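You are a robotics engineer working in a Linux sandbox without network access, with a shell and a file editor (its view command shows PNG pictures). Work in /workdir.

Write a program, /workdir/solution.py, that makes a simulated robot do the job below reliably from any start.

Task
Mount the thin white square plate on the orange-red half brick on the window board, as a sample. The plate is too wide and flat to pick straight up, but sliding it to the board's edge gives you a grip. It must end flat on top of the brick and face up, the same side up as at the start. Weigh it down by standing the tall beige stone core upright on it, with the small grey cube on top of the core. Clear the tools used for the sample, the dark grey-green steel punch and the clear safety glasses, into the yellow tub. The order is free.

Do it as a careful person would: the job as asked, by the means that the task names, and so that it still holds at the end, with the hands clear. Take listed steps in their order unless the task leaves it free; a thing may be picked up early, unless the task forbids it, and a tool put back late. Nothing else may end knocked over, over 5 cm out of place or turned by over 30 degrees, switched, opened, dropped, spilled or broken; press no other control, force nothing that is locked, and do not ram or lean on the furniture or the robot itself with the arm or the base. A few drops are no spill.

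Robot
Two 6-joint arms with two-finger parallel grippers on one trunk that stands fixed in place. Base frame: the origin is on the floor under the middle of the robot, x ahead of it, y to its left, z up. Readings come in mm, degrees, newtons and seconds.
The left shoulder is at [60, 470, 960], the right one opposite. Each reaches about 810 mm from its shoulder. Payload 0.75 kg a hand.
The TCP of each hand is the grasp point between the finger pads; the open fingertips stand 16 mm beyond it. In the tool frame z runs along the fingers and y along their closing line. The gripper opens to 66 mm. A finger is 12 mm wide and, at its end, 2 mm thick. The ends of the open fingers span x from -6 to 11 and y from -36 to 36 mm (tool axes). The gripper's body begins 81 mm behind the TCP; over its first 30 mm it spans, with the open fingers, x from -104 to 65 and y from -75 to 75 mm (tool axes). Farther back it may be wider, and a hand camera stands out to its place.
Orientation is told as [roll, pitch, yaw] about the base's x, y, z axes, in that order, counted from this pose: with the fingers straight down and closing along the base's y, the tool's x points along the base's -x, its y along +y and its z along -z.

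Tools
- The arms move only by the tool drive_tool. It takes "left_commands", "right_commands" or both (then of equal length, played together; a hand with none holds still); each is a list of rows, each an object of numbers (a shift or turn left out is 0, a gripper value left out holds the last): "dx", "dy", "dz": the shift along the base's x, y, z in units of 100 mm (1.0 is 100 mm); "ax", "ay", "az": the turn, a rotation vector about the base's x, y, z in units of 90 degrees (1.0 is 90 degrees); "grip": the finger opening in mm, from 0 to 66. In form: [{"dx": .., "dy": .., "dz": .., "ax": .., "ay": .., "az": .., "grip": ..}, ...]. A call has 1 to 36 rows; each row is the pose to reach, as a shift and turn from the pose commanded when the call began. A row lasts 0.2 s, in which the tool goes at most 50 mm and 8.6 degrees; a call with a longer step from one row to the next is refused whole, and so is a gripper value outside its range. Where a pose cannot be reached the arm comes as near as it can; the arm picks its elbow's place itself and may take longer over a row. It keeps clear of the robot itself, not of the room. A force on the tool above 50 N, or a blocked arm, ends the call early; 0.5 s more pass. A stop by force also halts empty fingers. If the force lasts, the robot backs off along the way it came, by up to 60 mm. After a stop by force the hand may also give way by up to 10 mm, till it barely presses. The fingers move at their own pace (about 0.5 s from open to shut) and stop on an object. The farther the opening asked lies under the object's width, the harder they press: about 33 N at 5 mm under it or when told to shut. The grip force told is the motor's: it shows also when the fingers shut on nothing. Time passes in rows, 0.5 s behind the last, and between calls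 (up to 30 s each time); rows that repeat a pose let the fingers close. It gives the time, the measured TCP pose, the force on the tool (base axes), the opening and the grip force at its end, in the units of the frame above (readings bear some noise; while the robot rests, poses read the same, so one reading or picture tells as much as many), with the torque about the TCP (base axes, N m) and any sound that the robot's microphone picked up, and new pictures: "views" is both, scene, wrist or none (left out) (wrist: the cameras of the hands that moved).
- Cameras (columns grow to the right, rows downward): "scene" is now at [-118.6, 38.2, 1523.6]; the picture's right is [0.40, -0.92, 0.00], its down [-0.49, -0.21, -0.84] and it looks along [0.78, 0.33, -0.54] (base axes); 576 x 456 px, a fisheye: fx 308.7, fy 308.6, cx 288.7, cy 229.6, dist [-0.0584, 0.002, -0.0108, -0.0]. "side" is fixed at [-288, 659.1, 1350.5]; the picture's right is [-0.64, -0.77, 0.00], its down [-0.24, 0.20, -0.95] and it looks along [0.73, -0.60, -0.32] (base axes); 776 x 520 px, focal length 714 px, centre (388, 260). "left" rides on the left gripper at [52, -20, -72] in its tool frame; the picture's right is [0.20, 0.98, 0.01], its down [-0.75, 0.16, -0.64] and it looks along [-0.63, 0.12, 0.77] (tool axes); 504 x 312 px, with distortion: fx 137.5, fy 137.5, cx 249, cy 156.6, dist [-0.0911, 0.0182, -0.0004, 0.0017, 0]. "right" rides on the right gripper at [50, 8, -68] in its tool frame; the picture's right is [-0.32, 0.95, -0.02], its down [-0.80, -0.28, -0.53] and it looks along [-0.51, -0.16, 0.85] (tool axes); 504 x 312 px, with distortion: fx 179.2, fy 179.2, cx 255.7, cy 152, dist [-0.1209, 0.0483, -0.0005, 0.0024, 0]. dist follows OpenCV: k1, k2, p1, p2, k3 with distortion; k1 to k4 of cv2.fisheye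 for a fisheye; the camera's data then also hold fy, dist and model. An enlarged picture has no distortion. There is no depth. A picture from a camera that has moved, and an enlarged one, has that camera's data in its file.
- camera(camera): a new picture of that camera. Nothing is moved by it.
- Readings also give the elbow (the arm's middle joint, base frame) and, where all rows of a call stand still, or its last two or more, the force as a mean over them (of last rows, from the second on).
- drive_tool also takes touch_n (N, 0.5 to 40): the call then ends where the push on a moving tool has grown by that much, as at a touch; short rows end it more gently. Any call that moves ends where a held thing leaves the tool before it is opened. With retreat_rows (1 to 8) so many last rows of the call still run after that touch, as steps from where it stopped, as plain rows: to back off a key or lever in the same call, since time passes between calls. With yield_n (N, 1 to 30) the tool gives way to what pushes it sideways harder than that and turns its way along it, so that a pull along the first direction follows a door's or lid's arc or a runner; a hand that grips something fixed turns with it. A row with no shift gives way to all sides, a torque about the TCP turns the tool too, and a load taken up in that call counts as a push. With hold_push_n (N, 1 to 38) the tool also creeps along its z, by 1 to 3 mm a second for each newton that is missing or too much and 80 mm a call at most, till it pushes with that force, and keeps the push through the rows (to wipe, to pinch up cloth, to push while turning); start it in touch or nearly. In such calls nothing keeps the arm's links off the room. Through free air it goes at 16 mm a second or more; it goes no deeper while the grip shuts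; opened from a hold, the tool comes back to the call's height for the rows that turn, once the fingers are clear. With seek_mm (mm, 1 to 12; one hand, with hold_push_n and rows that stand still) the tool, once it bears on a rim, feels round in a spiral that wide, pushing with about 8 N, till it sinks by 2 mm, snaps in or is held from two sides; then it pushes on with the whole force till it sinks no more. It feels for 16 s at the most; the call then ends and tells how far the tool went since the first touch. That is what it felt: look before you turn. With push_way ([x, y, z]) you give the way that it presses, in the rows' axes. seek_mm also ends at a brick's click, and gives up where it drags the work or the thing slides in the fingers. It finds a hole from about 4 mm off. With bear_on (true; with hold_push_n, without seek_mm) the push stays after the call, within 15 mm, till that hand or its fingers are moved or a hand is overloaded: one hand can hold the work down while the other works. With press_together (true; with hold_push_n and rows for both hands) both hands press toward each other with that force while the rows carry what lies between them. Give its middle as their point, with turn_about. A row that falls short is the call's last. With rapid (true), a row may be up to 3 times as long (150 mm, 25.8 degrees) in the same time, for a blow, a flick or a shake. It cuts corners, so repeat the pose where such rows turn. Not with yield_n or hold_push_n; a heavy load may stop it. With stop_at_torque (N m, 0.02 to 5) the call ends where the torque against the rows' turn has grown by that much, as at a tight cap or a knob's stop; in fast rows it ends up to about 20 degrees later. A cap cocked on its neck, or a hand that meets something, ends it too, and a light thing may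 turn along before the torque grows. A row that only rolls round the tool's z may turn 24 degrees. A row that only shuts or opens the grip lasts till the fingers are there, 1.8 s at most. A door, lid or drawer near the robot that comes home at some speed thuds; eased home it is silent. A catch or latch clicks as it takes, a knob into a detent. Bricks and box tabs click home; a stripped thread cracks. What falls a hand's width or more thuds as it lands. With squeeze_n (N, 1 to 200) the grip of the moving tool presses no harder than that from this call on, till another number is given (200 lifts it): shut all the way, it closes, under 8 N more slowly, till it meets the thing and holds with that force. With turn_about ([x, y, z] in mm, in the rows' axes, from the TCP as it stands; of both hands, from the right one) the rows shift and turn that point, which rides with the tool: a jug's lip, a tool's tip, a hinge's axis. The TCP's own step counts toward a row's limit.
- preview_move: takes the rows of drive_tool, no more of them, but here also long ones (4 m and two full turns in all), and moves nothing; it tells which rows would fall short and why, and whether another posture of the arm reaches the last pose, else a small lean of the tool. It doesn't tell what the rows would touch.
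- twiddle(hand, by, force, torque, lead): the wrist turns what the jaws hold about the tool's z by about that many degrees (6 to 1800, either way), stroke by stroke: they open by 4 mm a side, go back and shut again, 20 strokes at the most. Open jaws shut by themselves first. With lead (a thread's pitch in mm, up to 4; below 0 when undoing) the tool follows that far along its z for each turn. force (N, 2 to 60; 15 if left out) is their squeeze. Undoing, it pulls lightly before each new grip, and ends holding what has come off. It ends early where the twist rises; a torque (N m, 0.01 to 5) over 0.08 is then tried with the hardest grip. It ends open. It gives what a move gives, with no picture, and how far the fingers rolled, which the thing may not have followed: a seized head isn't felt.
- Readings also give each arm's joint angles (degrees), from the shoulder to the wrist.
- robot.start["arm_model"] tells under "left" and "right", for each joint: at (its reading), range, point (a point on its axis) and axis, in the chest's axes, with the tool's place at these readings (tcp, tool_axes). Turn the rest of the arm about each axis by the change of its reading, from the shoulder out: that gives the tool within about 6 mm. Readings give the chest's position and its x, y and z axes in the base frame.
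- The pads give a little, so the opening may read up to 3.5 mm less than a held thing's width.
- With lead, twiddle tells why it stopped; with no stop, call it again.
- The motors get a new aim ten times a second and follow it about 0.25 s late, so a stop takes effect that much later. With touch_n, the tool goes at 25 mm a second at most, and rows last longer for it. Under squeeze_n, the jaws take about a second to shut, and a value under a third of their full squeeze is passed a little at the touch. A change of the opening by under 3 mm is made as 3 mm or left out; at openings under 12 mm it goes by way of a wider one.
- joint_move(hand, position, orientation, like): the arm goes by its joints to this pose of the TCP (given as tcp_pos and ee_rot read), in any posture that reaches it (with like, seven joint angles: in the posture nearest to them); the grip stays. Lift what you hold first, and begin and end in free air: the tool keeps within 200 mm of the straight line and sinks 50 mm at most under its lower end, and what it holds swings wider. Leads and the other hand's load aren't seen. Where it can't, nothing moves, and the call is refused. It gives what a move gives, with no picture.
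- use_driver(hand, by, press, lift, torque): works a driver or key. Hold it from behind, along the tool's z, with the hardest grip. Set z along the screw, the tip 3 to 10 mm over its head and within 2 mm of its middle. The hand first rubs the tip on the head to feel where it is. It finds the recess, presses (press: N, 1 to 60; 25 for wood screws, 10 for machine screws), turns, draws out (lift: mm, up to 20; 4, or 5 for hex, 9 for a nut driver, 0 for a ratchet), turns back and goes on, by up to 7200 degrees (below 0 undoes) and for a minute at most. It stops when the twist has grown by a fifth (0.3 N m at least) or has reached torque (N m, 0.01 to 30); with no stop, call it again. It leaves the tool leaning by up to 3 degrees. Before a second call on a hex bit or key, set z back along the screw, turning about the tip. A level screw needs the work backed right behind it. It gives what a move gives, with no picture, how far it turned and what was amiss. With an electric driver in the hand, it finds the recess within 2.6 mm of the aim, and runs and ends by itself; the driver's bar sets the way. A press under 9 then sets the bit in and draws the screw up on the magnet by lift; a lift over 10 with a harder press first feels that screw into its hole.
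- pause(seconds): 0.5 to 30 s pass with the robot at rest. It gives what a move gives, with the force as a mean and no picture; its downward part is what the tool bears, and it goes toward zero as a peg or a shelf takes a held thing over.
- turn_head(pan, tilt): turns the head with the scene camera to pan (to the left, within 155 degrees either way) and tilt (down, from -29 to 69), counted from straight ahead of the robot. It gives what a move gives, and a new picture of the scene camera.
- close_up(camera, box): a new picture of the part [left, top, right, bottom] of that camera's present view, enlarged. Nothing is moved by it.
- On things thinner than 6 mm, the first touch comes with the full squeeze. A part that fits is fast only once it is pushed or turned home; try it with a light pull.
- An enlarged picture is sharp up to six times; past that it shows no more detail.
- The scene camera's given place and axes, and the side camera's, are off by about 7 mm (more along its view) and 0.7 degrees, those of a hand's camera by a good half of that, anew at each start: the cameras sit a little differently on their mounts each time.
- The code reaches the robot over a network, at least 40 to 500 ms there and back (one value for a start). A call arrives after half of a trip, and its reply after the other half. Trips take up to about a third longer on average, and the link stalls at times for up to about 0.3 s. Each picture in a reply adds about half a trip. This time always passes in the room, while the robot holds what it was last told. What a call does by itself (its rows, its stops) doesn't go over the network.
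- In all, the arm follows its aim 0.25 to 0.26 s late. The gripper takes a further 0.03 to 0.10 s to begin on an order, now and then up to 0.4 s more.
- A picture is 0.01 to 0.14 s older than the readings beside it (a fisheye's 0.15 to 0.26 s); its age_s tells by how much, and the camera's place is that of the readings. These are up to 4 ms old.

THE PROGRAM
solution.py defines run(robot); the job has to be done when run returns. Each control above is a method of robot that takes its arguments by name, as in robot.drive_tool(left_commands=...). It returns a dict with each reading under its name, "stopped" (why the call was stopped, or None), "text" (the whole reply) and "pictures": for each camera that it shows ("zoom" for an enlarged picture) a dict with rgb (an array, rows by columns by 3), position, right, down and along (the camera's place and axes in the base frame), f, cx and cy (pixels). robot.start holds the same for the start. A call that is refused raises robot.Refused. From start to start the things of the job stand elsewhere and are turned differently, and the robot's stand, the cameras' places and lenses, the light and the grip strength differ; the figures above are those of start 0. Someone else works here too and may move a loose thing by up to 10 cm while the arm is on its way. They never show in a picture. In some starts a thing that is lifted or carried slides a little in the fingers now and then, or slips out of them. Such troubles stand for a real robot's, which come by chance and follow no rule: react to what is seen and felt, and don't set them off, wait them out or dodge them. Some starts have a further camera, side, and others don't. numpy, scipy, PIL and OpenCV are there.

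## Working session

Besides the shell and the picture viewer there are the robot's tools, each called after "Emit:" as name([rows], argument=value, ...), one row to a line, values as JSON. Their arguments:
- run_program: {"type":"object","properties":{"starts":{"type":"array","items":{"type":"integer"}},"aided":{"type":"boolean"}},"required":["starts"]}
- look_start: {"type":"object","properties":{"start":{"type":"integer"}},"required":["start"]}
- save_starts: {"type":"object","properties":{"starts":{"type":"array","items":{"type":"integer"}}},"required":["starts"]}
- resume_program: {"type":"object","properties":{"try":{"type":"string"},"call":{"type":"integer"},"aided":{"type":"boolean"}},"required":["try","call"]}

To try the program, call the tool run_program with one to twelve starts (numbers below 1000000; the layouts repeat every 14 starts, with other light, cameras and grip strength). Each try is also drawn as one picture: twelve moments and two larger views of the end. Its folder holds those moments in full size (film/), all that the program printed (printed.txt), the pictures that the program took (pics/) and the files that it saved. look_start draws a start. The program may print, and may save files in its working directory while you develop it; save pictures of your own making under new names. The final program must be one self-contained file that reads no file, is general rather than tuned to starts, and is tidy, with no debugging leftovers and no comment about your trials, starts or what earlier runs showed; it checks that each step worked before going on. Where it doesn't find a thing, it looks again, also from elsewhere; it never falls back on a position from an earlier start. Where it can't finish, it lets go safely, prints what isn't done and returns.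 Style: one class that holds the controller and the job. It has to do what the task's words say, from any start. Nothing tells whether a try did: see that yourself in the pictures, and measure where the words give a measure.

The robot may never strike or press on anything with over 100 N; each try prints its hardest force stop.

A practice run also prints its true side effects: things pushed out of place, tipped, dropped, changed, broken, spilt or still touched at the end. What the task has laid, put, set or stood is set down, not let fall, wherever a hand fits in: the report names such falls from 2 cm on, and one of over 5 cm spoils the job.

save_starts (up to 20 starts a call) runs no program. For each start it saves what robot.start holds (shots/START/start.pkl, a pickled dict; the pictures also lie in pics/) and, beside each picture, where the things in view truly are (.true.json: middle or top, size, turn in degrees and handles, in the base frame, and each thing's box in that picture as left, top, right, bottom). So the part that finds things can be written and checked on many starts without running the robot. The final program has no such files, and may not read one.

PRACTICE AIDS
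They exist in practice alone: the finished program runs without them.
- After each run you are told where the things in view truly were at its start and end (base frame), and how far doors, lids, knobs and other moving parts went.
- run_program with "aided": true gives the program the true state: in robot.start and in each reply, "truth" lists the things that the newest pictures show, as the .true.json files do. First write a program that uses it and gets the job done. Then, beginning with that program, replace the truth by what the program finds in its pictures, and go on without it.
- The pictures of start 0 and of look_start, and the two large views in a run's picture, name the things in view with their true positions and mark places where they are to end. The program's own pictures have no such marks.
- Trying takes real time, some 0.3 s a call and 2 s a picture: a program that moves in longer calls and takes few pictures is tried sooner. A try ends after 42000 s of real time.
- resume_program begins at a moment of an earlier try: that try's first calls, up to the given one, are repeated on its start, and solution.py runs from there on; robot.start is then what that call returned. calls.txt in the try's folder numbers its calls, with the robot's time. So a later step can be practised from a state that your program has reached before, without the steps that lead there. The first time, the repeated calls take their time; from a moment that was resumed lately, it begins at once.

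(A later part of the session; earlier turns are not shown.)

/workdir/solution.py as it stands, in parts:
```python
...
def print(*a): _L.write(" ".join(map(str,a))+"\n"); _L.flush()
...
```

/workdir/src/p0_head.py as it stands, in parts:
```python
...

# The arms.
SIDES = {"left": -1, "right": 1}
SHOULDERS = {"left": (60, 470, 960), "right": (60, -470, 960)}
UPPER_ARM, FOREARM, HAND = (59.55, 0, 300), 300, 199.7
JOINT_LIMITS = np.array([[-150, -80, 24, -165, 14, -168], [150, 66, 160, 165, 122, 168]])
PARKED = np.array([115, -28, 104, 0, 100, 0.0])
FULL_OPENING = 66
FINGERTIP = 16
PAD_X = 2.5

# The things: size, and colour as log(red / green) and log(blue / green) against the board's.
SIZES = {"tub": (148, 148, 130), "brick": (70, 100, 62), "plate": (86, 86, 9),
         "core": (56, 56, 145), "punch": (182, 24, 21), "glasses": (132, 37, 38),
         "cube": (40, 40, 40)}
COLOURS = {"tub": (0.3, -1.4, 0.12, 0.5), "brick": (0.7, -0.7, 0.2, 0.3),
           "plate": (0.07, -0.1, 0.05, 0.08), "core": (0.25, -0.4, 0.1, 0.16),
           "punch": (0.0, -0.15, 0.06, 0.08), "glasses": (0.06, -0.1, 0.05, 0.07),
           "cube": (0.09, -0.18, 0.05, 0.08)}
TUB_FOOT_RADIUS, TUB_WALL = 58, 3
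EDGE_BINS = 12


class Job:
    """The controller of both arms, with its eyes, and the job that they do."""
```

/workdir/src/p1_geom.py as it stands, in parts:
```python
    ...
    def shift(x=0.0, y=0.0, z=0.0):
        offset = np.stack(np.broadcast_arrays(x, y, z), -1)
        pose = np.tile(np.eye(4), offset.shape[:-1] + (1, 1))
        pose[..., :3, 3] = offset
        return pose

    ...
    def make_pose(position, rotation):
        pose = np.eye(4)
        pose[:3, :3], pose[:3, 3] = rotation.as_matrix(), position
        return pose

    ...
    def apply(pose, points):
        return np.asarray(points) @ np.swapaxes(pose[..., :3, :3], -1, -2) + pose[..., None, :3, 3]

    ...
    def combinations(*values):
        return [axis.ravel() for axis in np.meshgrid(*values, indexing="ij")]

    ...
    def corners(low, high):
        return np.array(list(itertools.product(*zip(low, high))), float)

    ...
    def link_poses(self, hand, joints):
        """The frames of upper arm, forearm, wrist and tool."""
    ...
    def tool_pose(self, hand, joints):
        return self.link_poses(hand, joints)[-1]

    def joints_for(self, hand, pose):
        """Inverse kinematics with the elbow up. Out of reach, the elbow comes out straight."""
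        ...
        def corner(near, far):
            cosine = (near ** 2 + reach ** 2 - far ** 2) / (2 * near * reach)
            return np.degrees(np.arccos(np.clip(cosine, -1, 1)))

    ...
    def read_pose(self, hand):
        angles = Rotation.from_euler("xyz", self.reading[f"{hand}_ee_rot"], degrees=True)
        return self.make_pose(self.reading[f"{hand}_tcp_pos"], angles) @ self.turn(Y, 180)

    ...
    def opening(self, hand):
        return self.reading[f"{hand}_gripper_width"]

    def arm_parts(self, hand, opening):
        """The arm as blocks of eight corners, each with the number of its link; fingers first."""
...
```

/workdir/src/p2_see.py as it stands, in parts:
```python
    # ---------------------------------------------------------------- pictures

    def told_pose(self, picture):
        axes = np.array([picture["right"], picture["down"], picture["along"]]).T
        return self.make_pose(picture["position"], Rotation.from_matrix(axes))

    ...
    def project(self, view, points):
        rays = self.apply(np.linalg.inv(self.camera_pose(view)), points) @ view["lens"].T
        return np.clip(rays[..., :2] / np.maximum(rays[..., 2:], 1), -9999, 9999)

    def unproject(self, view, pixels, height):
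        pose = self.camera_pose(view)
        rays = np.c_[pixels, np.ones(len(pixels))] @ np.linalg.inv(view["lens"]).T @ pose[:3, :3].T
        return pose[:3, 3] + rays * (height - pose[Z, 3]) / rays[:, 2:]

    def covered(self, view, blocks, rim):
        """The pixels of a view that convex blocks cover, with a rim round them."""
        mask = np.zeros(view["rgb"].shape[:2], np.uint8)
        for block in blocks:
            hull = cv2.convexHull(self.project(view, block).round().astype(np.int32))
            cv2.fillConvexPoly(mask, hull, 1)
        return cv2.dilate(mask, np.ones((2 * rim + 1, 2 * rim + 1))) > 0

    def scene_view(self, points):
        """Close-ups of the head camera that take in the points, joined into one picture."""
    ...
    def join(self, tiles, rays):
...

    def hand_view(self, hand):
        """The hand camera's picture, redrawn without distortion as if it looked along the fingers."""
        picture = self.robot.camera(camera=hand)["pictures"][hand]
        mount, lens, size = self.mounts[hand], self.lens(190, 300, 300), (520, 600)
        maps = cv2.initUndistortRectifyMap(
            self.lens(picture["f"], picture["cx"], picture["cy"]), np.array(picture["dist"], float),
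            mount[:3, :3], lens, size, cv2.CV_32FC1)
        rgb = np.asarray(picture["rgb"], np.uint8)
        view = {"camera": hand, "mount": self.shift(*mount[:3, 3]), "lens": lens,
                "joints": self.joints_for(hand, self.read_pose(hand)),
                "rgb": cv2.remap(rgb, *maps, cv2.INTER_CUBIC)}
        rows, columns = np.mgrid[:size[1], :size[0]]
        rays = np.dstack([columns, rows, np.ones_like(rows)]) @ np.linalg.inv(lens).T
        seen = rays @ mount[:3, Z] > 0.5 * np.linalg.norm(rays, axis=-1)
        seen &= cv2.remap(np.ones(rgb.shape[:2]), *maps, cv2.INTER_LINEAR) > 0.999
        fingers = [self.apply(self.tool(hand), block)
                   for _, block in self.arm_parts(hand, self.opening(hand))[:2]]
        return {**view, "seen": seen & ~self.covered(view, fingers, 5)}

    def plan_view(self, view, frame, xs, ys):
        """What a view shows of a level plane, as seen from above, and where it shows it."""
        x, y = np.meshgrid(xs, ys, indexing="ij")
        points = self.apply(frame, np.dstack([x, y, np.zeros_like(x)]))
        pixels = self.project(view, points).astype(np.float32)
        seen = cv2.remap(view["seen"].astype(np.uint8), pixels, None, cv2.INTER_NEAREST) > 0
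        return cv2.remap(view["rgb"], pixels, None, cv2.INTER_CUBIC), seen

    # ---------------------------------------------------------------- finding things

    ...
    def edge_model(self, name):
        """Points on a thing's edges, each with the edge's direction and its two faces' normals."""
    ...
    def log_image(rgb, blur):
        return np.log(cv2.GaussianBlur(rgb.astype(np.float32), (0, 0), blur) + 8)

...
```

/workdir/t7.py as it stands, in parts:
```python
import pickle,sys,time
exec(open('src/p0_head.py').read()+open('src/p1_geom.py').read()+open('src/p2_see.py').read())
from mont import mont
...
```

```bash
cd /workdir
python - <<'EOF'
import re
s=open('src/p0_head.py').read()
a=s.index('# The arms.'); b=s.index('class Job:')
s=s[:a]+'''# The arms.
SIDES = {"left": -1, "right": 1}
SHOULDERS = {"left": (60, 470, 960), "right": (60, -470, 960)}
UPPER_ARM, FOREARM, HAND = (59.55, 0, 300), 300, 199.7
JOINT_LIMITS = np.array([[-150, -85, 24, -165, 14, -168], [150, 66, 160, 165, 122, 168]])
FULL_OPENING = 66
FINGERTIP = 16
PAD_X = 2.5
REST_X, REST_Z = 160, 1150
OWN_TABLE = (-600, -620, 700), (180, 620, 836)
# First guess of each joint's lag while its angle falls and rises: at no load, and per N m.
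LAGS = np.array([[(0.17, 0), (0.4, 0.35), (0.3, 0.2), (0.3, 0.7), (0.4, 1.0), (0.5, 0)],
                 [(-0.17, 0), (-0.3, 0.08), (-0.2, 0.07), (-0.3, 0.7), (-0.4, 1.0), (-0.5, 0)]])

# The room, as boxes in the board's frame.
USUAL_BOARD_HEIGHT = 865
BOARD_DEPTH, WORK_SPAN = 255, (60, 860)
ROOM = {"board": ((0, -150, -600), (500, 1150, 0)),
        "window": ((250, -150, -50), (600, 1200, 1200)),
        "right wall": ((40, -1200, -600), (600, 40, 1200)),
        "right reveal": ((170, -150, -50), (600, 90, 1200)),
        "left wall": ((40, 1060, -600), (600, 2000, 1200)),
        "laser level": ((20, 840, -50), (300, 1100, 290))}
UNSURVEYED = (-10, 0, 0), (300, 1100, 150)

# The things: size, weight in kg, and colour as log(red / green) and log(blue / green) against the
# board's, with their spreads.
SIZES = {"tub": (149, 149, 130), "brick": (70, 100, 62), "plate": (86, 86, 9),
         "core": (56, 56, 145), "punch": (182, 24, 21), "glasses": (132, 37, 38),
         "cube": (40, 40, 40)}
WEIGHTS = {"plate": 0.06, "core": 0.5, "punch": 0.35, "glasses": 0.03, "cube": 0.13}
COLOURS = {"tub": (0.1, -0.55, 0.12, 0.3), "brick": (0.36, -0.38, 0.12, 0.2),
           "plate": (-0.03, 0.05, 0.08, 0.12), "core": (0.1, -0.2, 0.08, 0.12),
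           "punch": (-0.04, -0.01, 0.05, 0.08), "glasses": (-0.04, 0.02, 0.06, 0.07),
           "cube": (-0.02, -0.05, 0.06, 0.06)}
TUB_FOOT_RADIUS, TUB_WALL = 61, 3
EDGE_BINS = 12


'''+s[b:]
s=s.rstrip('\n')+'''

    class Setback(Exception):
        """A step didn't go as planned."""

    def __init__(self, robot):
        self.robot = robot
        self.reading = robot.start
        self.head_picture = robot.start["pictures"]["scene"]
        self.mounts = {hand: np.linalg.inv(self.read_pose(hand))
                       @ self.told_pose(robot.start["pictures"][hand]) for hand in SIDES}
        self.mount_errors = {camera: np.eye(4) for camera in ("scene", *SIDES)}
        self.joint_errors = {hand: np.zeros(6) for hand in SIDES}
        self.aims = {hand: self.read_pose(hand) for hand in SIDES}
        self.lags = {hand: LAGS.copy() for hand in SIDES}
        self.rising = {hand: np.ones(6, int) for hand in SIDES}
        self.edge_models = {name: self.edge_model(name) for name in SIZES}
        self.board = self.shift(z=USUAL_BOARD_HEIGHT)
        self.board_colour = np.zeros(3)
        self.things = {}
        self.held = {}

'''
open('src/p0_head.py','w').write(s)

s=open('src/p2_see.py').read()
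a=s.index('    def hand_view'); b=s.index('    def plan_view')
s=s[:a]+'''    def hand_view(self, hand):
        """A new picture of a hand's camera, redrawn without distortion."""
        picture = self.robot.camera(camera=hand)["pictures"][hand]
        rgb, lens = np.asarray(picture["rgb"], np.uint8), self.lens(220, 300, 220)
        maps = cv2.initUndistortRectifyMap(
            self.lens(picture["f"], picture["cx"], picture["cy"]),
            np.array(picture.get("dist", np.zeros(5)), float), None, lens, (600, 440), cv2.CV_32FC1)
        view = {"camera": hand, "mount": self.mounts[hand], "lens": lens,
                "joints": self.joints_for(hand, self.read_pose(hand)),
                "rgb": cv2.remap(rgb, *maps, cv2.INTER_CUBIC)}
        seen = cv2.remap(np.ones(rgb.shape[:2]), *maps, cv2.INTER_LINEAR) > 0.999
        fingers = [self.apply(self.tool(hand), block)
                   for _, block in self.arm_parts(hand, self.opening(hand))[:2]]
        return {**view, "seen": seen & ~self.covered(view, fingers, 5)}

'''+s[b:]
a=s.index('    # ---------------------------------------------------------------- finding things')
open('src/p2_see.py','w').write(s[:a]); open('src/p5_find.py','w').write(s[a:])
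EOF
cat > src/p3_move.py <<'EOF'
    # ---------------------------------------------------------------- keeping clear

    @staticmethod
    def surface_points(block, spacing):
        block = block.reshape(2, 2, 2, 3)
        lengths = [np.linalg.norm(np.diff(block, axis=axis), axis=-1).max() for axis in range(3)]
        weights = [np.linspace((1, 0), (0, 1), int(length / spacing) + 2) for length in lengths]
        grid = np.einsum("ai,bj,ck,ijkl->abcl", *weights, block)
        outer = np.ones(grid.shape[:3], bool)
        outer[1:-1, 1:-1, 1:-1] = False
        return grid[outer]

    def obstacles(self, ignore=()):
        """Name, pose and half size of all that an arm may meet."""
        boxes = [("table", np.eye(4), OWN_TABLE)] + [(name, self.board, ROOM[name]) for name in ROOM]
        if not self.things:
            boxes.append(("things", self.board, UNSURVEYED))
        found = [(name, frame @ self.shift(*np.mean(box, 0)), np.ptp(box, axis=0) / 2)
                 for name, frame, box in boxes]
        found += [(name, pose, np.array(SIZES[name]) / 2) for name, pose in self.things.items()]
        return [obstacle for obstacle in found if obstacle[0] not in ignore]

    def gap(self, poses, points, obstacles, enough=40):
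        """For each pose, the least distance from its points to the obstacles, up to enough."""
        gaps = np.full(len(poses), float(enough))
        middle = points.mean(0)
        radius = np.linalg.norm(points - middle, axis=1).max()
        for name, pose, half in obstacles:
            local = np.linalg.inv(pose) @ poses
            near = self.distance(name, half, self.apply(local, [middle]))[:, 0] - radius < gaps
            if near.any():
                distances = self.distance(name, half, self.apply(local[near], points))
                gaps[near] = np.minimum(gaps[near], distances.min(1))
        return gaps

    @staticmethod
    def distance(name, half, points):
        """The signed distance of points in an obstacle's frame from its surface."""
        x, y, z = np.moveaxis(points, -1, 0)
        if name == "core":
            beyond = [np.hypot(x, y) - half[X]]
        elif name == "tub":
            radius = np.interp(z, (-half[Z], half[Z]), (TUB_FOOT_RADIUS, half[X]))
            beyond = [np.abs(np.hypot(x, y) - radius + TUB_WALL / 2) - TUB_WALL / 2]
        else:
            beyond = [np.abs(x) - half[X], np.abs(y) - half[Y]]
        beyond = np.array(beyond + [np.abs(z) - half[Z]])
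        return np.sqrt((np.maximum(beyond, 0) ** 2).sum(0)) + np.minimum(beyond.max(0), 0)

    def thing_points(self, name):
        points = self.edge_models[name][0]
        return points[::len(points) // 250 + 1]

    @staticmethod
    def within_limits(joints):
        return ((joints > JOINT_LIMITS[0]) & (joints < JOINT_LIMITS[1])).all(-1)

    def clearance(self, hand, joints, opening=None, ignore=()):
        """For each posture, the room round the fingers and their load, and round the padded arm."""
        obstacles, links = self.obstacles(ignore), self.link_poses(hand, joints)
        parts = self.arm_parts(hand, self.opening(hand) if opening is None else opening)
        gaps = []
        for number, (link, block) in enumerate(parts):
            spacing, padding = (9, 0) if number < 2 else (16, 3) if link == 3 else (30, 10)
            points = self.surface_points(block, spacing)
            gaps.append(self.gap(links[link], points, obstacles, 40 + padding) - padding)
        if hand in self.held:
            name, in_hand = self.held[hand]
            gaps.append(self.gap(links[3] @ in_hand, self.thing_points(name), obstacles))
        return np.min(gaps, 0)

    @staticmethod
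    def difference(start, end):
        """The shift and the turn, as a rotation vector, that lead from poses to other poses."""
        turn = end[..., :3, :3] @ np.swapaxes(start[..., :3, :3], -1, -2)
        return end[..., :3, 3] - start[..., :3, 3], Rotation.from_matrix(turn).as_rotvec(degrees=True)

    def line(self, start, end, spacing=8):
        """Poses along the straight way between two poses."""
        offset, turn = self.difference(start, end)
        count = int(max(np.linalg.norm(offset), 3 * np.linalg.norm(turn)) / spacing) + 2
        shares = np.linspace(0, 1, count)[:, None]
        poses = self.shift(*(start[:3, 3] + shares * offset).T)
        poses[:, :3, :3] = Rotation.from_rotvec(shares * turn, degrees=True).as_matrix() @ start[:3, :3]
        return poses

    def between(self, hand, start, end):
        """Postures from one to another: a load goes straight, an empty hand by its joints."""
        if hand in self.held:
            return self.joints_for(hand, self.line(*self.tool_pose(hand, np.array([start, end]))))
        return np.linspace(start, end, int(np.abs((end - start) * JOINT_LEVERS).sum() / 14) + 2)

    def route(self, hand, goal):
        """A clear way to a posture, by raised and drawn-back postures where needed."""
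        ends = np.array([self.joints(hand), goal])
        direct = self.between(hand, *ends)
        anchors = self.tool_pose(hand, direct[[0, len(direct) // 2, -1]])
        back, up = self.combinations((-40, 0, 50, 110, 180), (0, 30, 70, 130, 200))
        vias = self.joints_for(hand, (self.shift(-back, 0, up)[:, None] @ anchors).reshape(-1, 4, 4))
        vias = np.vstack([vias, self.joints_for(hand, self.rest_pose(hand))])
        vias = vias[self.within_limits(vias)]
        nodes = np.vstack([ends, vias[self.clearance(hand, vias) > 20]])
        at_ends = self.clearance(hand, ends)
        for margin in (25, 12, 4):
            costs = np.linalg.norm((nodes[:, None] - nodes) * JOINT_LEVERS, axis=-1) + 30
            legs = {}
            while True:
                lengths, previous = dijkstra(costs, indices=0, return_predecessors=True)
                if np.isinf(lengths[1]):
                    break
                chain = [1]
                while chain[0] != 0:
                    chain.insert(0, previous[chain[0]])
                pairs = list(zip(chain, chain[1:]))
                unchecked = [pair for pair in pairs if pair not in legs]
                if not unchecked:
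                    return [legs[pair] for pair in pairs]
                leg = legs[unchecked[0]] = self.between(hand, *nodes[list(unchecked[0])])
                away = np.linalg.norm((leg[:, None] - ends) * JOINT_LEVERS, axis=-1)
                needed = np.minimum((at_ends - 2 + 0.1 * away).min(1), margin)
                if (np.abs(np.diff(leg, axis=0)).max() > 15 or not self.within_limits(leg[2:]).all()
                        or (self.clearance(hand, leg) < needed).any()):
                    costs[unchecked[0]] = np.inf
        raise self.Setback(f"the {hand} arm has no clear way")

    # ---------------------------------------------------------------- moving

    def joint_loads(self, hand, joints):
        """For each joint, 1 and gravity's torque about it in N m: what its lag depends on."""
        upper, fore, wrist, tool = self.link_poses(hand, joints)
        load = WEIGHTS[self.held[hand][0]] if hand in self.held else 0
        masses = [(0.9, fore), (0.8, wrist), (0.35 + load, tool)]
        axes = [(upper, Y, 0), (upper, Y, 1), (fore, Y, 1), (fore, X, SIDES[hand]), (wrist, Y, 1),
                (tool, Z, 0)]
        loads = np.ones(np.shape(joints) + (2,))
        for joint, (link, axis, sign) in enumerate(axes):
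            lever = sum(mass * (at - link)[..., :3, 3] for mass, at in masses[joint // 2:])
            torque = np.cross(lever, (0, 0, -9.81e-3))
            loads[..., joint, 1] = sign * (torque * link[..., :3, axis]).sum(-1)
        return loads

    def send(self, hand, aims, **options):
        """Commands tool poses in turn, with more rows where a step is too long for one."""
        poses = [self.aims[hand]]
        for aim in aims:
            offset, turn = self.difference(poses[-1], aim)
            too_long = np.linalg.norm(offset) > 49 or np.linalg.norm(turn) > 8
            poses += list(self.line(poses[-1], aim, 22)[1:]) if too_long else [aim]
        poses = np.array(poses[1:])
        while len(poses):
            offsets, turns = self.difference(self.aims[hand], poses[:36])
            fits = np.linalg.norm(np.diff(turns, axis=0), axis=1) < 8.5
            count = 1 + int(np.cumprod(fits).sum())
            rows = [dict(zip(("dx", "dy", "dz", "ax", "ay", "az"), map(float, row)))
                    for row in np.c_[offsets / 100, turns / 90][:count]]
            self.aims[hand], poses = poses[count - 1], poses[count:]
            self.drive(hand, rows, **options)

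    def drive(self, hand, rows, **options):
        self.reading = self.robot.drive_tool(**{f"{hand}_commands": rows}, **options)
        if self.reading["stopped"]:
            self.aims[hand] = self.read_pose(hand)
            raise self.Setback(f"the {hand} arm was stopped: {self.reading['stopped']}")

    def follow(self, hand, path, pace, free=True):
        """Moves along postures at up to pace mm a row, aiming ahead by each joint's lag.

        A move that ends in free air teaches the lags.
        """
        offsets, turns = self.difference(*self.tool_pose(hand, np.array([path[:-1], path[1:]])))
        steps = np.max([np.linalg.norm(offsets, axis=1), 5.5 * np.linalg.norm(turns, axis=1),
                        4 * np.abs(np.diff(path, axis=0)).max(1)], 0)
        marks = np.r_[0, np.cumsum(steps + 1e-6)]
        times = np.linspace(0, 1, int(1.5 * marks[-1] / pace) + 3)[1:]
        eased = marks[-1] * times ** 2 * (3 - 2 * times)
        targets = np.transpose([np.interp(eased, marks, angles) for angles in path.T])
        loads, each = self.joint_loads(hand, targets), np.arange(6)
        lags, rising, turning_point, aims = self.lags[hand], self.rising[hand], self.joints(hand), []
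        for row, (target, load) in enumerate(zip(targets, loads)):
            ahead = targets[min(row + 1, len(targets) - 1)]
            moves = np.abs(ahead - turning_point) * JOINT_LEVERS > 0.7
            rising[moves] = (ahead > turning_point)[moves]
            turning_point[moves] = ahead[moves]
            aims.append(target - self.joint_errors[hand] - (lags[rising, each] * load).sum(1))
        self.send(hand, self.tool_pose(hand, np.array(aims + aims[-1:])))
        if free:
            miss = np.clip(self.joints(hand) - path[-1], -1.5, 1.5)
            lags[rising, each] += loads[-1] * (miss / (loads[-1] ** 2).sum(1))[:, None]

    def miss(self, hand, pose):
        offset, turn = self.difference(self.tool(hand), pose)
        return np.linalg.norm(offset) + np.linalg.norm(turn)

    def glide(self, hand, pose, pace=16, free=True):
        """Moves the tool straight to a pose."""
        path = self.joints_for(hand, self.line(self.tool(hand), pose))
        if np.abs(np.diff(path, axis=0)).max() > 25:
            raise self.Setback(f"the {hand} arm can't go straight there")
        self.follow(hand, path, pace, free)

    def settle(self, hand, pose, tolerance=1.5):
        for _ in range(4):
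            if self.miss(hand, pose) > tolerance:
                self.glide(hand, pose)

    def travel(self, hand, pose):
        """Moves the tool to a pose by a clear way."""
        for leg in self.route(hand, self.joints_for(hand, pose)):
            self.follow(hand, leg, 28 if hand in self.held else 40)

    def set_fingers(self, hand, opening, **options):
        self.drive(hand, [{"grip": float(opening)}] * 2, **options)

    def rest_pose(self, hand):
        return (self.shift(REST_X, SHOULDERS[hand][Y], REST_Z) @ self.turn(Z, -70 * SIDES[hand])
                @ self.turn(Y, 180))

    def reset_aim(self, hand):
        """Commands the present aim outright, so that later rows count from a known pose."""
        aim = self.aims[hand]
        angles = Rotation.from_matrix((aim @ self.turn(Y, 180))[:3, :3]).as_euler("xyz", degrees=True)
        self.reading = self.robot.joint_move(
            hand=hand, position=aim[:3, 3].tolist(), orientation=angles.tolist(),
            like=list(self.reading[f"{hand}_joint angles"]))

    def draw_back(self, hand):
        """Brings a hand to rest while the room is unknown: toward the trunk first, then sideways."""
        tool = self.tool(hand)
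        self.glide(hand, self.shift(REST_X - tool[X, 3], 0, REST_Z - tool[Z, 3]) @ tool, 40, free=False)
        self.reset_aim(hand)
        self.glide(hand, self.rest_pose(hand), 40)

    def rest(self, hand):
        if self.miss(hand, self.rest_pose(hand)) > 40:
            self.travel(hand, self.rest_pose(hand))
            self.reset_aim(hand)

EOF
cat > src/p4_calib.py <<'EOF'
    # ---------------------------------------------------------------- the board and the calibration

    def find_board(self, view):
        """Sets the board's frame by its white front face, a bright line that ends at the corner."""
        level = self.shift(z=self.board[Z, 3])
        xs, ys = np.arange(150, 520), np.arange(-540, 620, 2)
        plan, seen = self.plan_view(view, level, xs, ys)
        light = cv2.blur(self.log_image(plan, 1).mean(2), (3, 1))
        step = np.roll(light, 2, 0) - np.roll(light, -2, 0)
        band = cv2.blur(light, (1, 5))
        ridge = np.roll(band, 4, 0) - np.maximum(np.roll(band, -5, 0), np.roll(band, 16, 0))
        ridge = np.clip(ridge, 0, 0.3) * cv2.erode(seen.astype(np.uint8), np.ones((41, 3)))
        columns = np.arange(len(ys))
        slopes, starts = self.combinations(np.arange(-0.3, 0.3, 0.004), np.arange(30, len(xs) - 30, 2))
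        lines = np.clip(starts[:, None] + np.outer(slopes, ys), 8, len(xs) - 9).astype(int)
        rows = lines[ridge[lines, columns].sum(1).argmax()]
        bright = ridge[rows, columns] > 0.4 * np.percentile(ridge[rows, columns], 70)
        end = np.cumsum(bright - 0.6).argmin()
        bright[:end] = False
        if bright.sum() < 200:
            raise self.Setback("the board's edge isn't to be seen")
        rows = rows - 6 + step[rows + np.arange(-6, 7)[:, None], columns].argmax(0)
        points = np.float32(np.c_[ys, xs[rows]][bright])
        run, rise, y, x = cv2.fitLine(points, cv2.DIST_HUBER, 0, 0.01, 0.001).ravel()
        self.board = (self.shift(x + (ys[end] - y) * rise / run, ys[end]) @ level
                      @ self.turn(Z, -np.degrees(np.arctan(rise / run))))

    def board_plan(self, view):
        return self.plan_view(view, self.board, np.arange(BOARD_DEPTH), np.arange(*WORK_SPAN))

    def grain(self, view):
        """The speckles of the board as seen from above, and where the view shows them."""
        plan, seen = self.board_plan(view)
        image = self.log_image(plan, 1.3)
        image = np.dstack([image.mean(2), image[..., 0] - image[..., 2]])
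        return np.tanh((image - cv2.GaussianBlur(image, (0, 0), 6)) / 0.08) * seen[..., None], seen

    def match_grain(self, view, scene, reach, half=16):
        """Pixels of a hand's view and of the scene view that show the same spots of the board."""
        grain, seen = self.grain(view)
        reference = np.pad(self.grain(scene)[0], ((reach, reach), (reach, reach), (0, 0)))
        size, pairs = 2 * half + 1, []
        for i, j in itertools.product(*[range(0, length - size, 16) for length in seen.shape]):
            if not seen[i:i + size, j:j + size].all():
                continue
            scores = cv2.matchTemplate(reference[i:i + size + 2 * reach, j:j + size + 2 * reach],
                                       grain[i:i + size, j:j + size], cv2.TM_CCOEFF_NORMED)
            _, best, _, (b, a) = cv2.minMaxLoc(scores)
            if best < 0.5 or not (0 < a < 2 * reach and 0 < b < 2 * reach):
                continue
            before, after = scores[[a - 1, a], [b, b - 1]], scores[[a + 1, a], [b, b + 1]]
            peak = (a, b) + (before - after) / (2 * (before + after - 2 * best) - 1e-9)
            scores[max(a - 4, 0):a + 5, max(b - 4, 0):b + 5] = -1
            if scores.max() < best - 0.12:
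                pairs.append([(i, j), (i, j) + peak - reach])
        if len(pairs) < 12:
            return None
        pairs = np.swapaxes(pairs, 0, 1) + (half, half + WORK_SPAN[0])
        _, agree = cv2.findHomography(*pairs, cv2.RANSAC, 0.5 + reach / 14)
        if agree is None or agree.sum() < 12:
            return None
        pairs = pairs[:, agree.ravel() > 0][:, ::int(agree.sum()) // 60 + 1]
        spots = self.apply(self.board, np.pad(pairs, ((0, 0), (0, 0), (0, 1))))
        return view, self.project(view, spots[0]), self.project(scene, spots[1])

    def adjust(self, scene, matches):
        """Fits the errors of joints and camera mounts, and the board's height, to matched spots."""
        def small_pose(values):
            return self.make_pose(values[:3], Rotation.from_rotvec(values[3:] / 10, degrees=True))

        def residuals(values):
            self.board[Z, 3] = USUAL_BOARD_HEIGHT + 15 * values[0]
            self.mount_errors["scene"] = small_pose(7 * values[1:7])
            for hand, own in zip(SIDES, values[7:].reshape(2, 12)):
                self.joint_errors[hand], self.mount_errors[hand] = 2 * own[:6], small_pose(4 * own[6:])
            misses = [self.project(view, self.unproject(scene, spots, self.board[Z, 3])) - pixels
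                      for view, pixels, spots in matches]
            return np.r_[np.concatenate(misses).ravel(), values]

        residuals(least_squares(residuals, np.zeros(31), loss="soft_l1", max_nfev=25).x)

    def hand_pose(self, position, bearing, lean, spin=0.0):
        """Tool poses with the fingers leaning from straight down toward a bearing."""
        return position @ self.turn(Z, bearing) @ self.turn(Y, 180 - lean) @ self.turn(Z, spin)

    def outlooks(self, hand, count):
        """Clear postures, as unlike as can be, from which a hand's camera looks at the board."""
        y, bearing, lean, spin, distance = self.combinations(
            np.arange(200, 700, 80), np.arange(-90, 91, 30), (-20, 0, 20, 40), (-50, 0, 50), (300, 360))
        poses = self.hand_pose(self.board @ self.shift(BOARD_DEPTH / 2, y), bearing, lean, spin)
        sight = self.mounts[hand] @ self.turn(X, -12) @ self.shift(z=distance)
        joints = self.joints_for(hand, poses @ self.shift(*-sight[:, :3, 3].T))
        joints = joints[self.within_limits(joints) & (joints[:, 2] > 40)]
        joints = joints[self.clearance(hand, joints) > 35]
        chosen = [self.joints(hand)]
        for _ in range(min(count, len(joints))):
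            chosen.append(joints[np.linalg.norm(joints[:, None] - chosen, axis=-1).min(1).argmax()])
        tour = [chosen.pop(0)]
        while chosen:
            tour.append(chosen.pop(np.abs(np.array(chosen) - tour[-1]).max(1).argmin()))
        return [self.tool_pose(hand, posture) for posture in tour[1:]]

    def calibrate(self):
        """Finds the board, and the true places of cameras and hands from their views of it."""
        for hand in SIDES:
            self.draw_back(hand)
        self.reading = self.robot.turn_head(pan=10, tilt=48)
        self.head_picture = self.reading["pictures"]["scene"]
        scene = self.scene_view(self.apply(self.board, self.corners((210, -480, 0), (620, 620, 150))))
        self.find_board(scene)
        views = []
        for hand in SIDES:
            for pose in self.outlooks(hand, 8):
                self.travel(hand, pose)
                views.append(self.hand_view(hand))
            self.rest(hand)
        for reach in (50, 10, 6):
            matches = [self.match_grain(view, scene, reach) for view in views]
            matches = [match for match in matches if match]
            if len(matches) < 3:
                raise self.Setback("the hands' cameras don't make out the board")
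            self.adjust(scene, matches)
            self.find_board(scene)
        return scene, views, matches

EOF
sed -i 's/^FULL_OPENING = 66/JOINT_LEVERS = np.array([9, 9, 7, 3, 3.5, 2])\nFULL_OPENING = 66/' src/p0_head.py
cat > src/dev_log.py <<'EOF'

# ======== dev only
import pickle, time, traceback
np.set_printoptions(precision=1, suppress=True, linewidth=170)
_L = open("log.txt", "w")
def log(*a): _L.write(" ".join(map(str, a)) + "\n"); _L.flush()
TRUTH = {}
class Spy:
    def __init__(s, robot): s.r = robot; s.start = robot.start; s.Refused = robot.Refused; s.n = 0; s.note(robot.start)
    def note(s, r):
        for t in r.get('truth') or []: TRUTH[t['name'].split()[-1]] = t
    def __getattr__(s, k):
        f = getattr(s.r, k)
        def g(**kw):
            r = f(**kw); s.n += 1; s.note(r)
            if r.get('stopped'): log('  #', s.n, k, 'STOPPED', r['stopped'])
            extra = [l for l in r['text'].split('\n') if l and not l.startswith(('left_', 'right_', 't:', 'chest', 'head pan'))]
            if k in ('drive_tool',) and extra: log('  #', s.n, ' | '.join(extra)[:300])
            return r
        return g
LAGDATA = []
_follow = Job.follow
def follow(self, hand, path, pace, free=True):
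    q0 = self.joints(hand)
    _follow(self, hand, path, pace, free)
    q = self.joints(hand); T = self.tool_pose(hand, path[-1]); d, r = self.difference(T, self.tool(hand))
    LAGDATA.append((hand, free, self.held.get(hand, [None])[0], q0, q, q - self.joint_errors[hand] - self.joints_for(hand, self.aims[hand]), self.rising[hand].copy(), self.joint_loads(hand, q)[:, 1]))
    log(f"   {self.robot.n} t{self.reading['t']:.0f} {hand[0]}{'' if free else '*'} to", (np.linalg.inv(self.board) @ T)[:3, 3], 'err', d, 'rot %.1f' % np.linalg.norm(r), 'q', q.round().astype(int), 'F', np.round(self.reading[hand + '_contact_force']).astype(int), 'w', self.opening(hand))
Job.follow = follow
STATE = ('mounts', 'mount_errors', 'joint_errors', 'aims', 'lags', 'rising', 'board', 'board_colour', 'things', 'held')
def state(j):
    d = {k: getattr(j, k) for k in STATE}; d['head_picture'] = j.head_picture; d['reading'] = {k: v for k, v in j.reading.items() if k != 'pictures'}; return d
def slim(v): return {k: x for k, x in v.items() if k != 'edges'}
EOF
cat > e4.py <<'EOF'
def run(robot):
    j = Job(Spy(robot)); t0=time.process_time()
    try:
        scene, views, matches = j.calibrate()
        log('cpu', time.process_time()-t0, 'matches', [(m[0]['camera'][0], len(m[1])) for m in matches])
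        log('board', j.board[:3,3], 'joints', j.joint_errors)
        pickle.dump((state(j), scene, views, TRUTH, LAGDATA), open('cal.pkl','wb'))
    except Exception: log(traceback.format_exc())
EOF
cat > build.sh <<'EOF'
#!/bin/sh
# build.sh           -> final solution.py ; build.sh extra.py... -> dev build
cd /workdir; cat src/p[0-9]_*.py > core.py
if [ $# -gt 0 ]; then cat core.py src/dev_log.py "$@" > solution.py; else cp core.py solution.py; fi
python -m py_compile solution.py
EOF
chmod +x build.sh; ./build.sh e4.py
cat > t8.py <<'EOF'
import pickle,time
from core import *
np.set_printoptions(precision=1,suppress=True,linewidth=170)
class R: pass
for s in (1,2,3,5,7,8):
    st,log=pickle.load(open(f'runs/005_start{s}/log.pkl','rb')); r=R(); r.start=st; j=Job(r)
    j.reading=[r for t,r,c in log if t=='head'][0]
    tiles=[r['pictures']['zoom'] for t,r,c in log if t=='map']
    loc=j.apply(np.linalg.inv(j.told_pose(tiles[0])),j.corners((210,-480,865),(620,620,1015))); v=j.join(tiles,loc[:,:2]/loc[:,2:])
    t0=time.time(); j.find_board(v); print(s,v['rgb'].shape,j.board[:3,3],np.degrees(np.arctan2(j.board[1,0],j.board[0,0])),time.time()-t0)
    for h in SIDES:
        t0=time.time(); P=j.outlooks(h,8); t1=time.time()
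        if s==3:
            print(j.joints_for(h,j.rest_pose(h)), j.clearance(h,j.joints_for(h,j.rest_pose(h))[None]))
            for p in P: print('  ',(np.linalg.inv(j.board)@p)[:3,3],j.joints_for(h,p),[len(l) for l in j.route(h,j.joints_for(h,p))])
        print(h,len(P),t1-t0,time.time()-t1)
EOF
python t8.py
```

```text
1 (841, 2110, 3) [ 366.7 -340.   865. ] -1.1782212877916027 0.2983126640319824
left 8 0.02191925048828125 3.0994415283203125e-06
right 8 0.01671147346496582 3.337860107421875e-06
2 (839, 2097, 3) [ 292.1 -330.   865. ] -4.603393367323824 0.13491034507751465
left 8 0.020635128021240234 2.6226043701171875e-06
right 8 0.0188295841217041 2.6226043701171875e-06
3 (844, 2112, 3) [ 256.2 -290.   865. ] -1.4629115846006795 0.12925410270690918
[ -0.  -44.6 108.   -0.  116.6  70. ] [40.]
   [-124.3  514.6   80.7] [ 82.6 -23.3 138.1 -19.2  53.9  61. ] [49]
   [  4.2 563.4 216. ] [ 30.7 -20.3 109.   17.6  81.6  68.1] [60]
   [-123.8  191.7   67.4] [ 93.7  33.2  74.9 -41.8  58.5 130.6] [100]
   [108.7 364.8 225.9] [ 44.2  29.8  43.1  19.9 101.7 107.7] [110]
   [-123.8  511.7   67.4] [ 97.7 -23.5 148.8 -51.1  49.1 149.1] [84]
   [-117.5  700.1  122.7] [ -2.6 -61.5 147.7  18.   85.  -14.3] [113]
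   [ 66.2 743.8 225.9] [ 17.2 -12.6 100.1 -19.4  97.6 -76. ] [68]
   [-100.7  803.3   90.5] [-44.8 -60.7 153.7  14.9  73.4 -98.8] [74, 84]
left 8 0.027197599411010742 0.20616817474365234
[  0.  -44.6 108.   -0.  116.6  70. ] [40.]
   [-77.1 205.2 166.5] [72.2  9.2 83.7  0.  87.1 33.7] [49]
   [-125.6  299.6   86.4] [ 87.7  20.6  85.  -18.9  65.1  65.8] [67]
   [-131.8  480.    79.5] [ 89.   45.4  50.5 -24.8  51.   90.5] [109]
   [-117.1  295.    79.5] [ 93.6  17.6  98.2 -45.6  54.7 139.2] [81]
   [-131.8  160.    79.5] [ 89.6 -14.  138.  -45.5  27.7 116.8] [77]
   [-125.6  139.6   86.4] [ 87.2  -7.8 122.7 -20.6  56.2  68.9] [53]
   [-87.1 317.5 166.5] [ 76.8  34.4  44.5   0.  101.   68.3] [83]
   [ 53.3 144.5 226.5] [ 56.9  23.7  53.2 -11.9 119.8 -36. ] [86]
right 8 0.019217967987060547 0.14869213104248047
5 (842, 2113, 3) [ 271. -346.  865.] 1.8786608465292103 0.12969708442687988
left 8 0.02799510955810547 3.0994415283203125e-06
right 8 0.021439313888549805 2.86102294921875e-06
7 (844, 2115, 3) [ 311.1 -256.   865. ] -1.839589117261961 0.12705612182617188
left 8 0.02536320686340332 2.6226043701171875e-06
right 8 0.014768838882446289 2.86102294921875e-06
8 (847, 2115, 3) [ 271.9 -164.   865. ] -2.4293451686050624 0.13776636123657227
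left 8 0.039331912994384766 2.384185791015625e-06
right 8 0.0157010555267334 3.337860107421875e-06
```

```bash
cd /workdir && python - <<'EOF'
s=open('src/p4_calib.py').read()
s=s.replace("np.arange(200, 700, 80), np.arange(-90, 91, 30), (-20, 0, 20, 40), (-50, 0, 50), (300, 360))","np.arange(220, 700, 80), np.arange(-90, 91, 30), (-20, 0, 20, 40), (-50, 0, 50), (290, 350))")
s=s.replace("""        joints = joints[self.within_limits(joints) & (joints[:, 2] > 40)]
""","""        joints = joints[self.within_limits(joints) & ((poses @ sight)[:, Z, Z] < -0.75)]
""")
open('src/p4_calib.py','w').write(s)
EOF
./build.sh e4.py; python t8.py | sed -n 7,27p
```

```text
3 (844, 2112, 3) [ 256.2 -290.   865. ] -1.4629115846006795 0.11528611183166504
[ -0.  -44.6 108.   -0.  116.6  70. ] [40.]
   [  6.6 630.9 217.3] [ 37.   -8.4  97.6  -8.6 109.  -26. ] [49]
   [ 68.2 439.2 217.3] [ 55.   25.9  51.3 -13.4 118.4 -41.2] [88]
   [ 68.2 759.2 217.3] [ 14.1 -12.9 102.1 -19.6  95.1 -78.3] [72]
   [-22.6 398.3 217.3] [ 58.6  22.6  56.7  10.2 118.3  30.6] [78]
   [-11.7 320.7 217.3] [ 59.4  38.9  28.8  19.9 121.6  67. ] [110]
   [109.2 389.9 217.3] [ 41.9  24.3  54.   19.8  97.5 103.8] [103]
   [-32.1 341.7 207.8] [59.9 11.1 75.6 17.6 83.8 68. ] [69]
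   [-32.1 501.7 207.8] [ 43.2 -12.8 103.8  19.6  85.1  50.7] [52]
left 8 0.009871244430541992 0.1387772560119629
[  0.  -44.6 108.   -0.  116.6  70. ] [40.]
   [ -0.2 142.4 217.8] [ 58.3  18.3  63.2  -0.1 118.5  -0.3] [69]
   [-26.  267.1 212.5] [60.3 24.8 54.  20.3 99.9 45.5] [85]
   [-21.9 268.2 212.5] [61.2 17.2 65.8 16.8 86.  73.1] [80]
   [ 22.2 336.4 212.5] [ 63.3  33.1  40.2   8.4  88.5 105.9] [104]
   [-21.9 348.2 212.5] [65.3 39.9 27.9 16.1 99.5 81.2] [108]
right 5 0.008121252059936523 0.09371161460876465
5 (842, 2113, 3) [ 271. -346.  865.] 1.8786608465292103 0.1205604076385498
left 8 0.0108795166015625 2.6226043701171875e-06
right 8 0.009083271026611328 2.6226043701171875e-06
```

Emit:
run_program(starts=[0,3], aided=true)

```text
start 0: the program ran to its end; ended at 71 s after 37 calls; force stops 0; side effects: none; picture: runs/007_start0/film.png
truly, at the start (base frame, mm): safety glasses middle [344.0, 154.0, 880.0], turned 96.0 degrees; rinsing tub middle [445.0, 423.0, 926.0], turned 28.0 degrees; masonry punch middle [404.0, 220.0, 871.0], turned -83.0 degrees; blank face plate middle [518.0, 65.0, 865.0], turned -113.0 degrees; half brick middle [387.0, -49.0, 892.0], turned 11.0 degrees; stone core middle [559.0, -54.0, 933.0], turned 47.0 degrees; cement mortar cube middle [481.0, 289.0, 881.0], turned 73.0 degrees; yellow card middle [314.0, 513.0, 862.0], its own corners [[286.0, 537.0, 861.0], [293.0, 483.0, 861.0], [342.0, 489.0, 861.0], [336.0, 543.0, 861.0]], 100% lying open
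truly, at the end (base frame, mm): safety glasses middle [344.0, 154.0, 880.0], turned 96.0 degrees; rinsing tub middle [445.0, 423.0, 926.0], turned 28.0 degrees; masonry punch middle [404.0, 220.0, 871.0], turned -83.0 degrees; blank face plate middle [518.0, 65.0, 865.0], turned -113.0 degrees; half brick middle [387.0, -49.0, 892.0], turned 11.0 degrees; stone core middle [559.0, -54.0, 933.0], turned 47.0 degrees; cement mortar cube middle [481.0, 289.0, 881.0], turned 73.0 degrees; yellow card middle [314.0, 513.0, 862.0], its own corners [[286.0, 537.0, 861.0], [293.0, 483.0, 861.0], [342.0, 489.0, 861.0], [336.0, 543.0, 861.0]], 100% lying open; laser level middle [384.0, 657.0, 981.0], turned -97.0 degrees; offcut of red cord middle [323.0, 763.0, 866.0]
truly, parts that move: laser level head turns from 0 (shut) to 360 (open) degrees: 0 at the start, 0 to 0 on the way, 0 at the end; laser level power button slides from 0 (shut) to 3 (open) mm: -0 at the start, -0 to -0 on the way, -0 at the end

start 3: the program ran to its end; ended at 89 s after 49 calls; force stops 0; side effects: none; picture: runs/007_start3/film.png
truly, at the start (base frame, mm): safety glasses middle [314.0, 172.0, 893.0], turned 91.0 degrees; rinsing tub middle [406.0, 395.0, 939.0], turned 3.0 degrees; masonry punch middle [371.0, 212.0, 884.0], turned 87.0 degrees; blank face plate middle [327.0, 18.0, 878.0], turned -112.0 degrees; half brick middle [294.0, -121.0, 905.0], turned 82.0 degrees; stone core middle [448.0, -110.0, 946.0], turned 95.0 degrees; cement mortar cube middle [483.0, 123.0, 894.0], turned 103.0 degrees; long batten middle [182.0, -1026.0, 987.0], turned -92.0 degrees
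truly, at the end (base frame, mm): safety glasses middle [314.0, 172.0, 893.0], turned 91.0 degrees; rinsing tub middle [406.0, 395.0, 939.0], turned 3.0 degrees; masonry punch middle [371.0, 212.0, 884.0], turned 87.0 degrees; blank face plate middle [327.0, 18.0, 878.0], turned -112.0 degrees; half brick middle [294.0, -121.0, 905.0], turned 82.0 degrees; stone core middle [448.0, -110.0, 946.0], turned 95.0 degrees; cement mortar cube middle [483.0, 123.0, 894.0], turned 103.0 degrees; laser level head middle [419.0, 606.0, 1029.0], turned to 0.0 degrees (shut 0.0, open 360.0); yellow card middle [324.0, 476.0, 875.0], its own corners [[300.0, 504.0, 874.0], [298.0, 449.0, 874.0], [347.0, 447.0, 874.0], [350.0, 502.0, 874.0]], 100% lying open; laser level power button middle [350.0, 626.0, 916.0], slid to -0.0 (shut 0.0, open 3.0); laser level middle [415.0, 607.0, 994.0], turned -106.0 degrees; scrap of red barrier tape middle [392.0, -212.0, 879.0], its own corners [[312.0, -204.0, 874.0], [323.0, -254.0, 878.0], [472.0, -222.0, 876.0], [462.0, -173.0, 874.0]], 81% lying open; offcut of red cord middle [423.0, 703.0, 879.0]
truly, parts that move: laser level head turns from 0 (shut) to 360 (open) degrees: 0 at the start, 0 to 0 on the way, 0 at the end; laser level power button slides from 0 (shut) to 3 (open) mm: -0 at the start, -0 to -0 on the way, -0 at the end
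```

```bash
cd /workdir && cat runs/007_start3/log.txt; tail -4 runs/007_start0/log.txt
```

```text
  # 1 left joints allow a turn about the tool's z of: [240.0, -100.0]
   1 t2 l* to [160.  139.1 285. ] err [-1.4  0.7  9.9] rot 1.7 q [ 73   0  71   0 108  74] F [  6 -15  12] w 66.1
  # 3 left joints allow a turn about the tool's z of: [240.0, -100.0]
   3 t7 l to [160. 470. 285.] err [-0.7  0.9  0.5] rot 0.8 q [  0 -44 108   0 117  69] F [ 5 -3 10] w 66.1
  # 4 right joints allow a turn about the tool's z of: [240.0, -100.0]
   4 t9 r* to [ 160.  -641.1  285. ] err [ 1.  -0.8  4.2] rot 0.7 q [-72 -44 112  12  87 -70] F [ 6 -7  9] w 66.1
  # 6 right joints allow a turn about the tool's z of: [100.0, -240.0]
   6 t15 r to [ 160. -470.  285.] err [-0.6 -0.1  0.8] rot 0.4 q [ -1 -45 108   0 117  69] F [ -6   2 -11] w 66.1
  # 11 left joints allow a turn about the tool's z of: [230.0, -120.0]
   11 t21 l to [-32.1 501.7 207.8] err [ 0.4 -1.5  0.4] rot 0.5 q [48 -8 99 20 83 55] F [-8 10 -7] w 66.1
  # 13 left joints allow a turn about the tool's z of: [270.0, -70.0]
   13 t24 l to [109.2 469.9 217.3] err [ 0.9 -0.8  0. ] rot 0.4 q [37 17 65 20 95 98] F [-16  12 -10] w 66.1
  # 15 left joints allow a turn about the tool's z of: [250.0, -90.0]
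   15 t28 l to [-32.1 261.7 207.8] err [-0.1 -0.2  1.9] rot 0.4 q [67 39 30 17 98 79] F [  6 -11   9] w 66.1
  # 17 left joints allow a turn about the tool's z of: [180.0, -160.0]
   17 t32 l to [-22.6 638.3 217.3] err [-0.8  1.3  0.3] rot 0.6 q [ 38  -9  98   2 111   7] F [ 10 -10   5] w 66.1
  # 19 left joints allow a turn about the tool's z of: [170.0, -180.0]
   19 t34 l to [  6.6 470.9 217.3] err [-0.3  1.8 -1.4] rot 0.6 q [ 57  20  61  -2 119  -5] F [-9 14 -8] w 66.1
  # 21 left joints allow a turn about the tool's z of: [130.0, -210.0]
   21 t37 l to [ 68.2 519.2 217.3] err [-0.  -0.8 -1.2] rot 0.4 q [ 52  17  65 -14 113 -43] F [ 13 -18   8] w 66.1
  # 23 left joints allow a turn about the tool's z of: [100.0, -240.0]
   23 t40 l to [ 68.2 759.2 217.3] err [ 0.2 -0.1 -0.2] rot 0.3 q [ 20 -11 100 -19  97 -73] F [13 -6  7] w 66.1
  # 25 left joints allow a turn about the tool's z of: [140.0, -200.0]
   25 t43 l to [  6.6 710.9 217.3] err [-0.8  0.   0.7] rot 0.2 q [ 30 -13 102 -11 108 -33] F [13 -4  4] w 66.1
  # 27 left joints allow a turn about the tool's z of: [240.0, -100.0]
   27 t49 l to [-115.4  791.3  285. ] err [ 1.3 -0.1 -1.2] rot 0.3 q [  0 -45 108   0 116  69] F [ 8 -2  9] w 66.1
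  # 29 right joints allow a turn about the tool's z of: [60.0, -280.0]
   29 t54 r to [-148.7   13.   352.4] err [-2.5  1.2  0.2] rot 0.5 q [ 71 -33  88   3 114 112] F [  0  -8 -12] w 66.1
  # 30 right joints allow a turn about the tool's z of: [100.0, -240.0]
   30 t58 r to [-21.9 268.2 212.5] err [ 0.1  0.4 -1.4] rot 0.2 q [59 11 75 17 84 70] F [ -9 -14  -7] w 66.1
  # 32 right joints allow a turn about the tool's z of: [90.0, -250.0]
   32 t59 r to [-21.9 348.2 212.5] err [ 4.8 -1.5 -0.8] rot 0.2 q [63 28 49 16 91 77] F [-12 -23 -13] w 66.1
  # 34 right joints allow a turn about the tool's z of: [120.0, -220.0]
   34 t62 r to [-26.  347.1 212.5] err [-0.3 -0.9  1.9] rot 0.3 q [ 63  39  29  21 109  51] F [-14 -26 -14] w 66.1
  # 36 right joints allow a turn about the tool's z of: [160.0, -190.0]
   36 t64 r to [ 11.1 274.7 212.5] err [ 0.  -1.   3.7] rot 0.4 q [ 56  34  37  19 118  15] F [17 26 11] w 66.1
  # 38 right joints allow a turn about the tool's z of: [130.0, -210.0]
   38 t67 r to [-26.  267.1 212.5] err [-1.6 -2.4 -0.7] rot 0.3 q [58 17 66 20 97 42] F [13 18  9] w 66.1
  # 40 right joints allow a turn about the tool's z of: [170.0, -170.0]
   40 t70 r to [ -0.2 142.4 217.8] err [ 1.3  2.2 -1.1] rot 0.2 q [ 56  12  72  -1 115  -3] F [10 14  5] w 66.1
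  # 42 right joints allow a turn about the tool's z of: [210.0, -130.0]
   42 t73 r to [ 55.7 168.9 217.8] err [ 0.5  0.8 -0.6] rot 0.5 q [ 56  22  58 -12 117 -37] F [-11 -18 -11] w 66.1
  # 44 right joints allow a turn about the tool's z of: [70.0, -270.0]
   44 t80 r to [ 22.2 336.4 212.5] err [-0.2  1.4  1.5] rot 0.2 q [ 62  24  55   9  83 103] F [ -5 -10  -2] w 66.1
  # 46 right joints allow a turn about the tool's z of: [60.0, -280.0]
   46 t82 r to [-28.  336.5 244. ] err [2.  0.1 0. ] rot 0.4 q [ 67  20  56   7  85 109] F [10 22  9] w 66.1
  # 47 right joints allow a turn about the tool's z of: [50.0, -290.0]
   47 t85 r to [-108.9   28.5  370.4] err [ 0.7  0.4 -0.5] rot 0.1 q [ 65 -26  80  -1 116 119] F [ 4  8 12] w 66.1
  # 48 right joints allow a turn about the tool's z of: [100.0, -240.0]
   48 t88 r to [ -91.3 -148.4  285. ] err [-0.2  1.8 -0.5] rot 0.5 q [  1 -44 108   0 117  71] F [8 2 8] w 66.1
cpu 22.633504439 matches [('l', 52), ('l', 48), ('l', 54), ('l', 60), ('l', 48), ('l', 49), ('l', 60), ('l', 53), ('r', 45), ('r', 55), ('r', 42), ('r', 52), ('r', 60), ('r', 54), ('r', 58), ('r', 53)]
board [ 245.9 -318.   877.2] joints {'left': array([-0.5, -0.3,  0.1,  0.8,  1.8,  0. ]), 'right': array([-0.2, -0.2, -0.7,  1.2,  1.7,  2.2])}
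  # 36 right joints allow a turn about the tool's z of: [100.0, -240.0]
   36 t70 r to [-216.8 -181.9  285. ] err [-0.5  0.8 -1.5] rot 0.9 q [  1 -45 108   0 116  70] F [ 9  2 10] w 66.0
cpu 15.412432877999999 matches [('l', 46), ('l', 43), ('l', 45), ('l', 52), ('l', 38), ('l', 44), ('l', 42), ('l', 47), ('r', 48)]
board [ 363. -288.  861.] joints {'left': array([ 0.3,  0.3, -0.3,  0.3, -0.5, -2.3]), 'right': array([-0.3, -0.2,  0.2,  1.6,  0.1,  0.4])}
```

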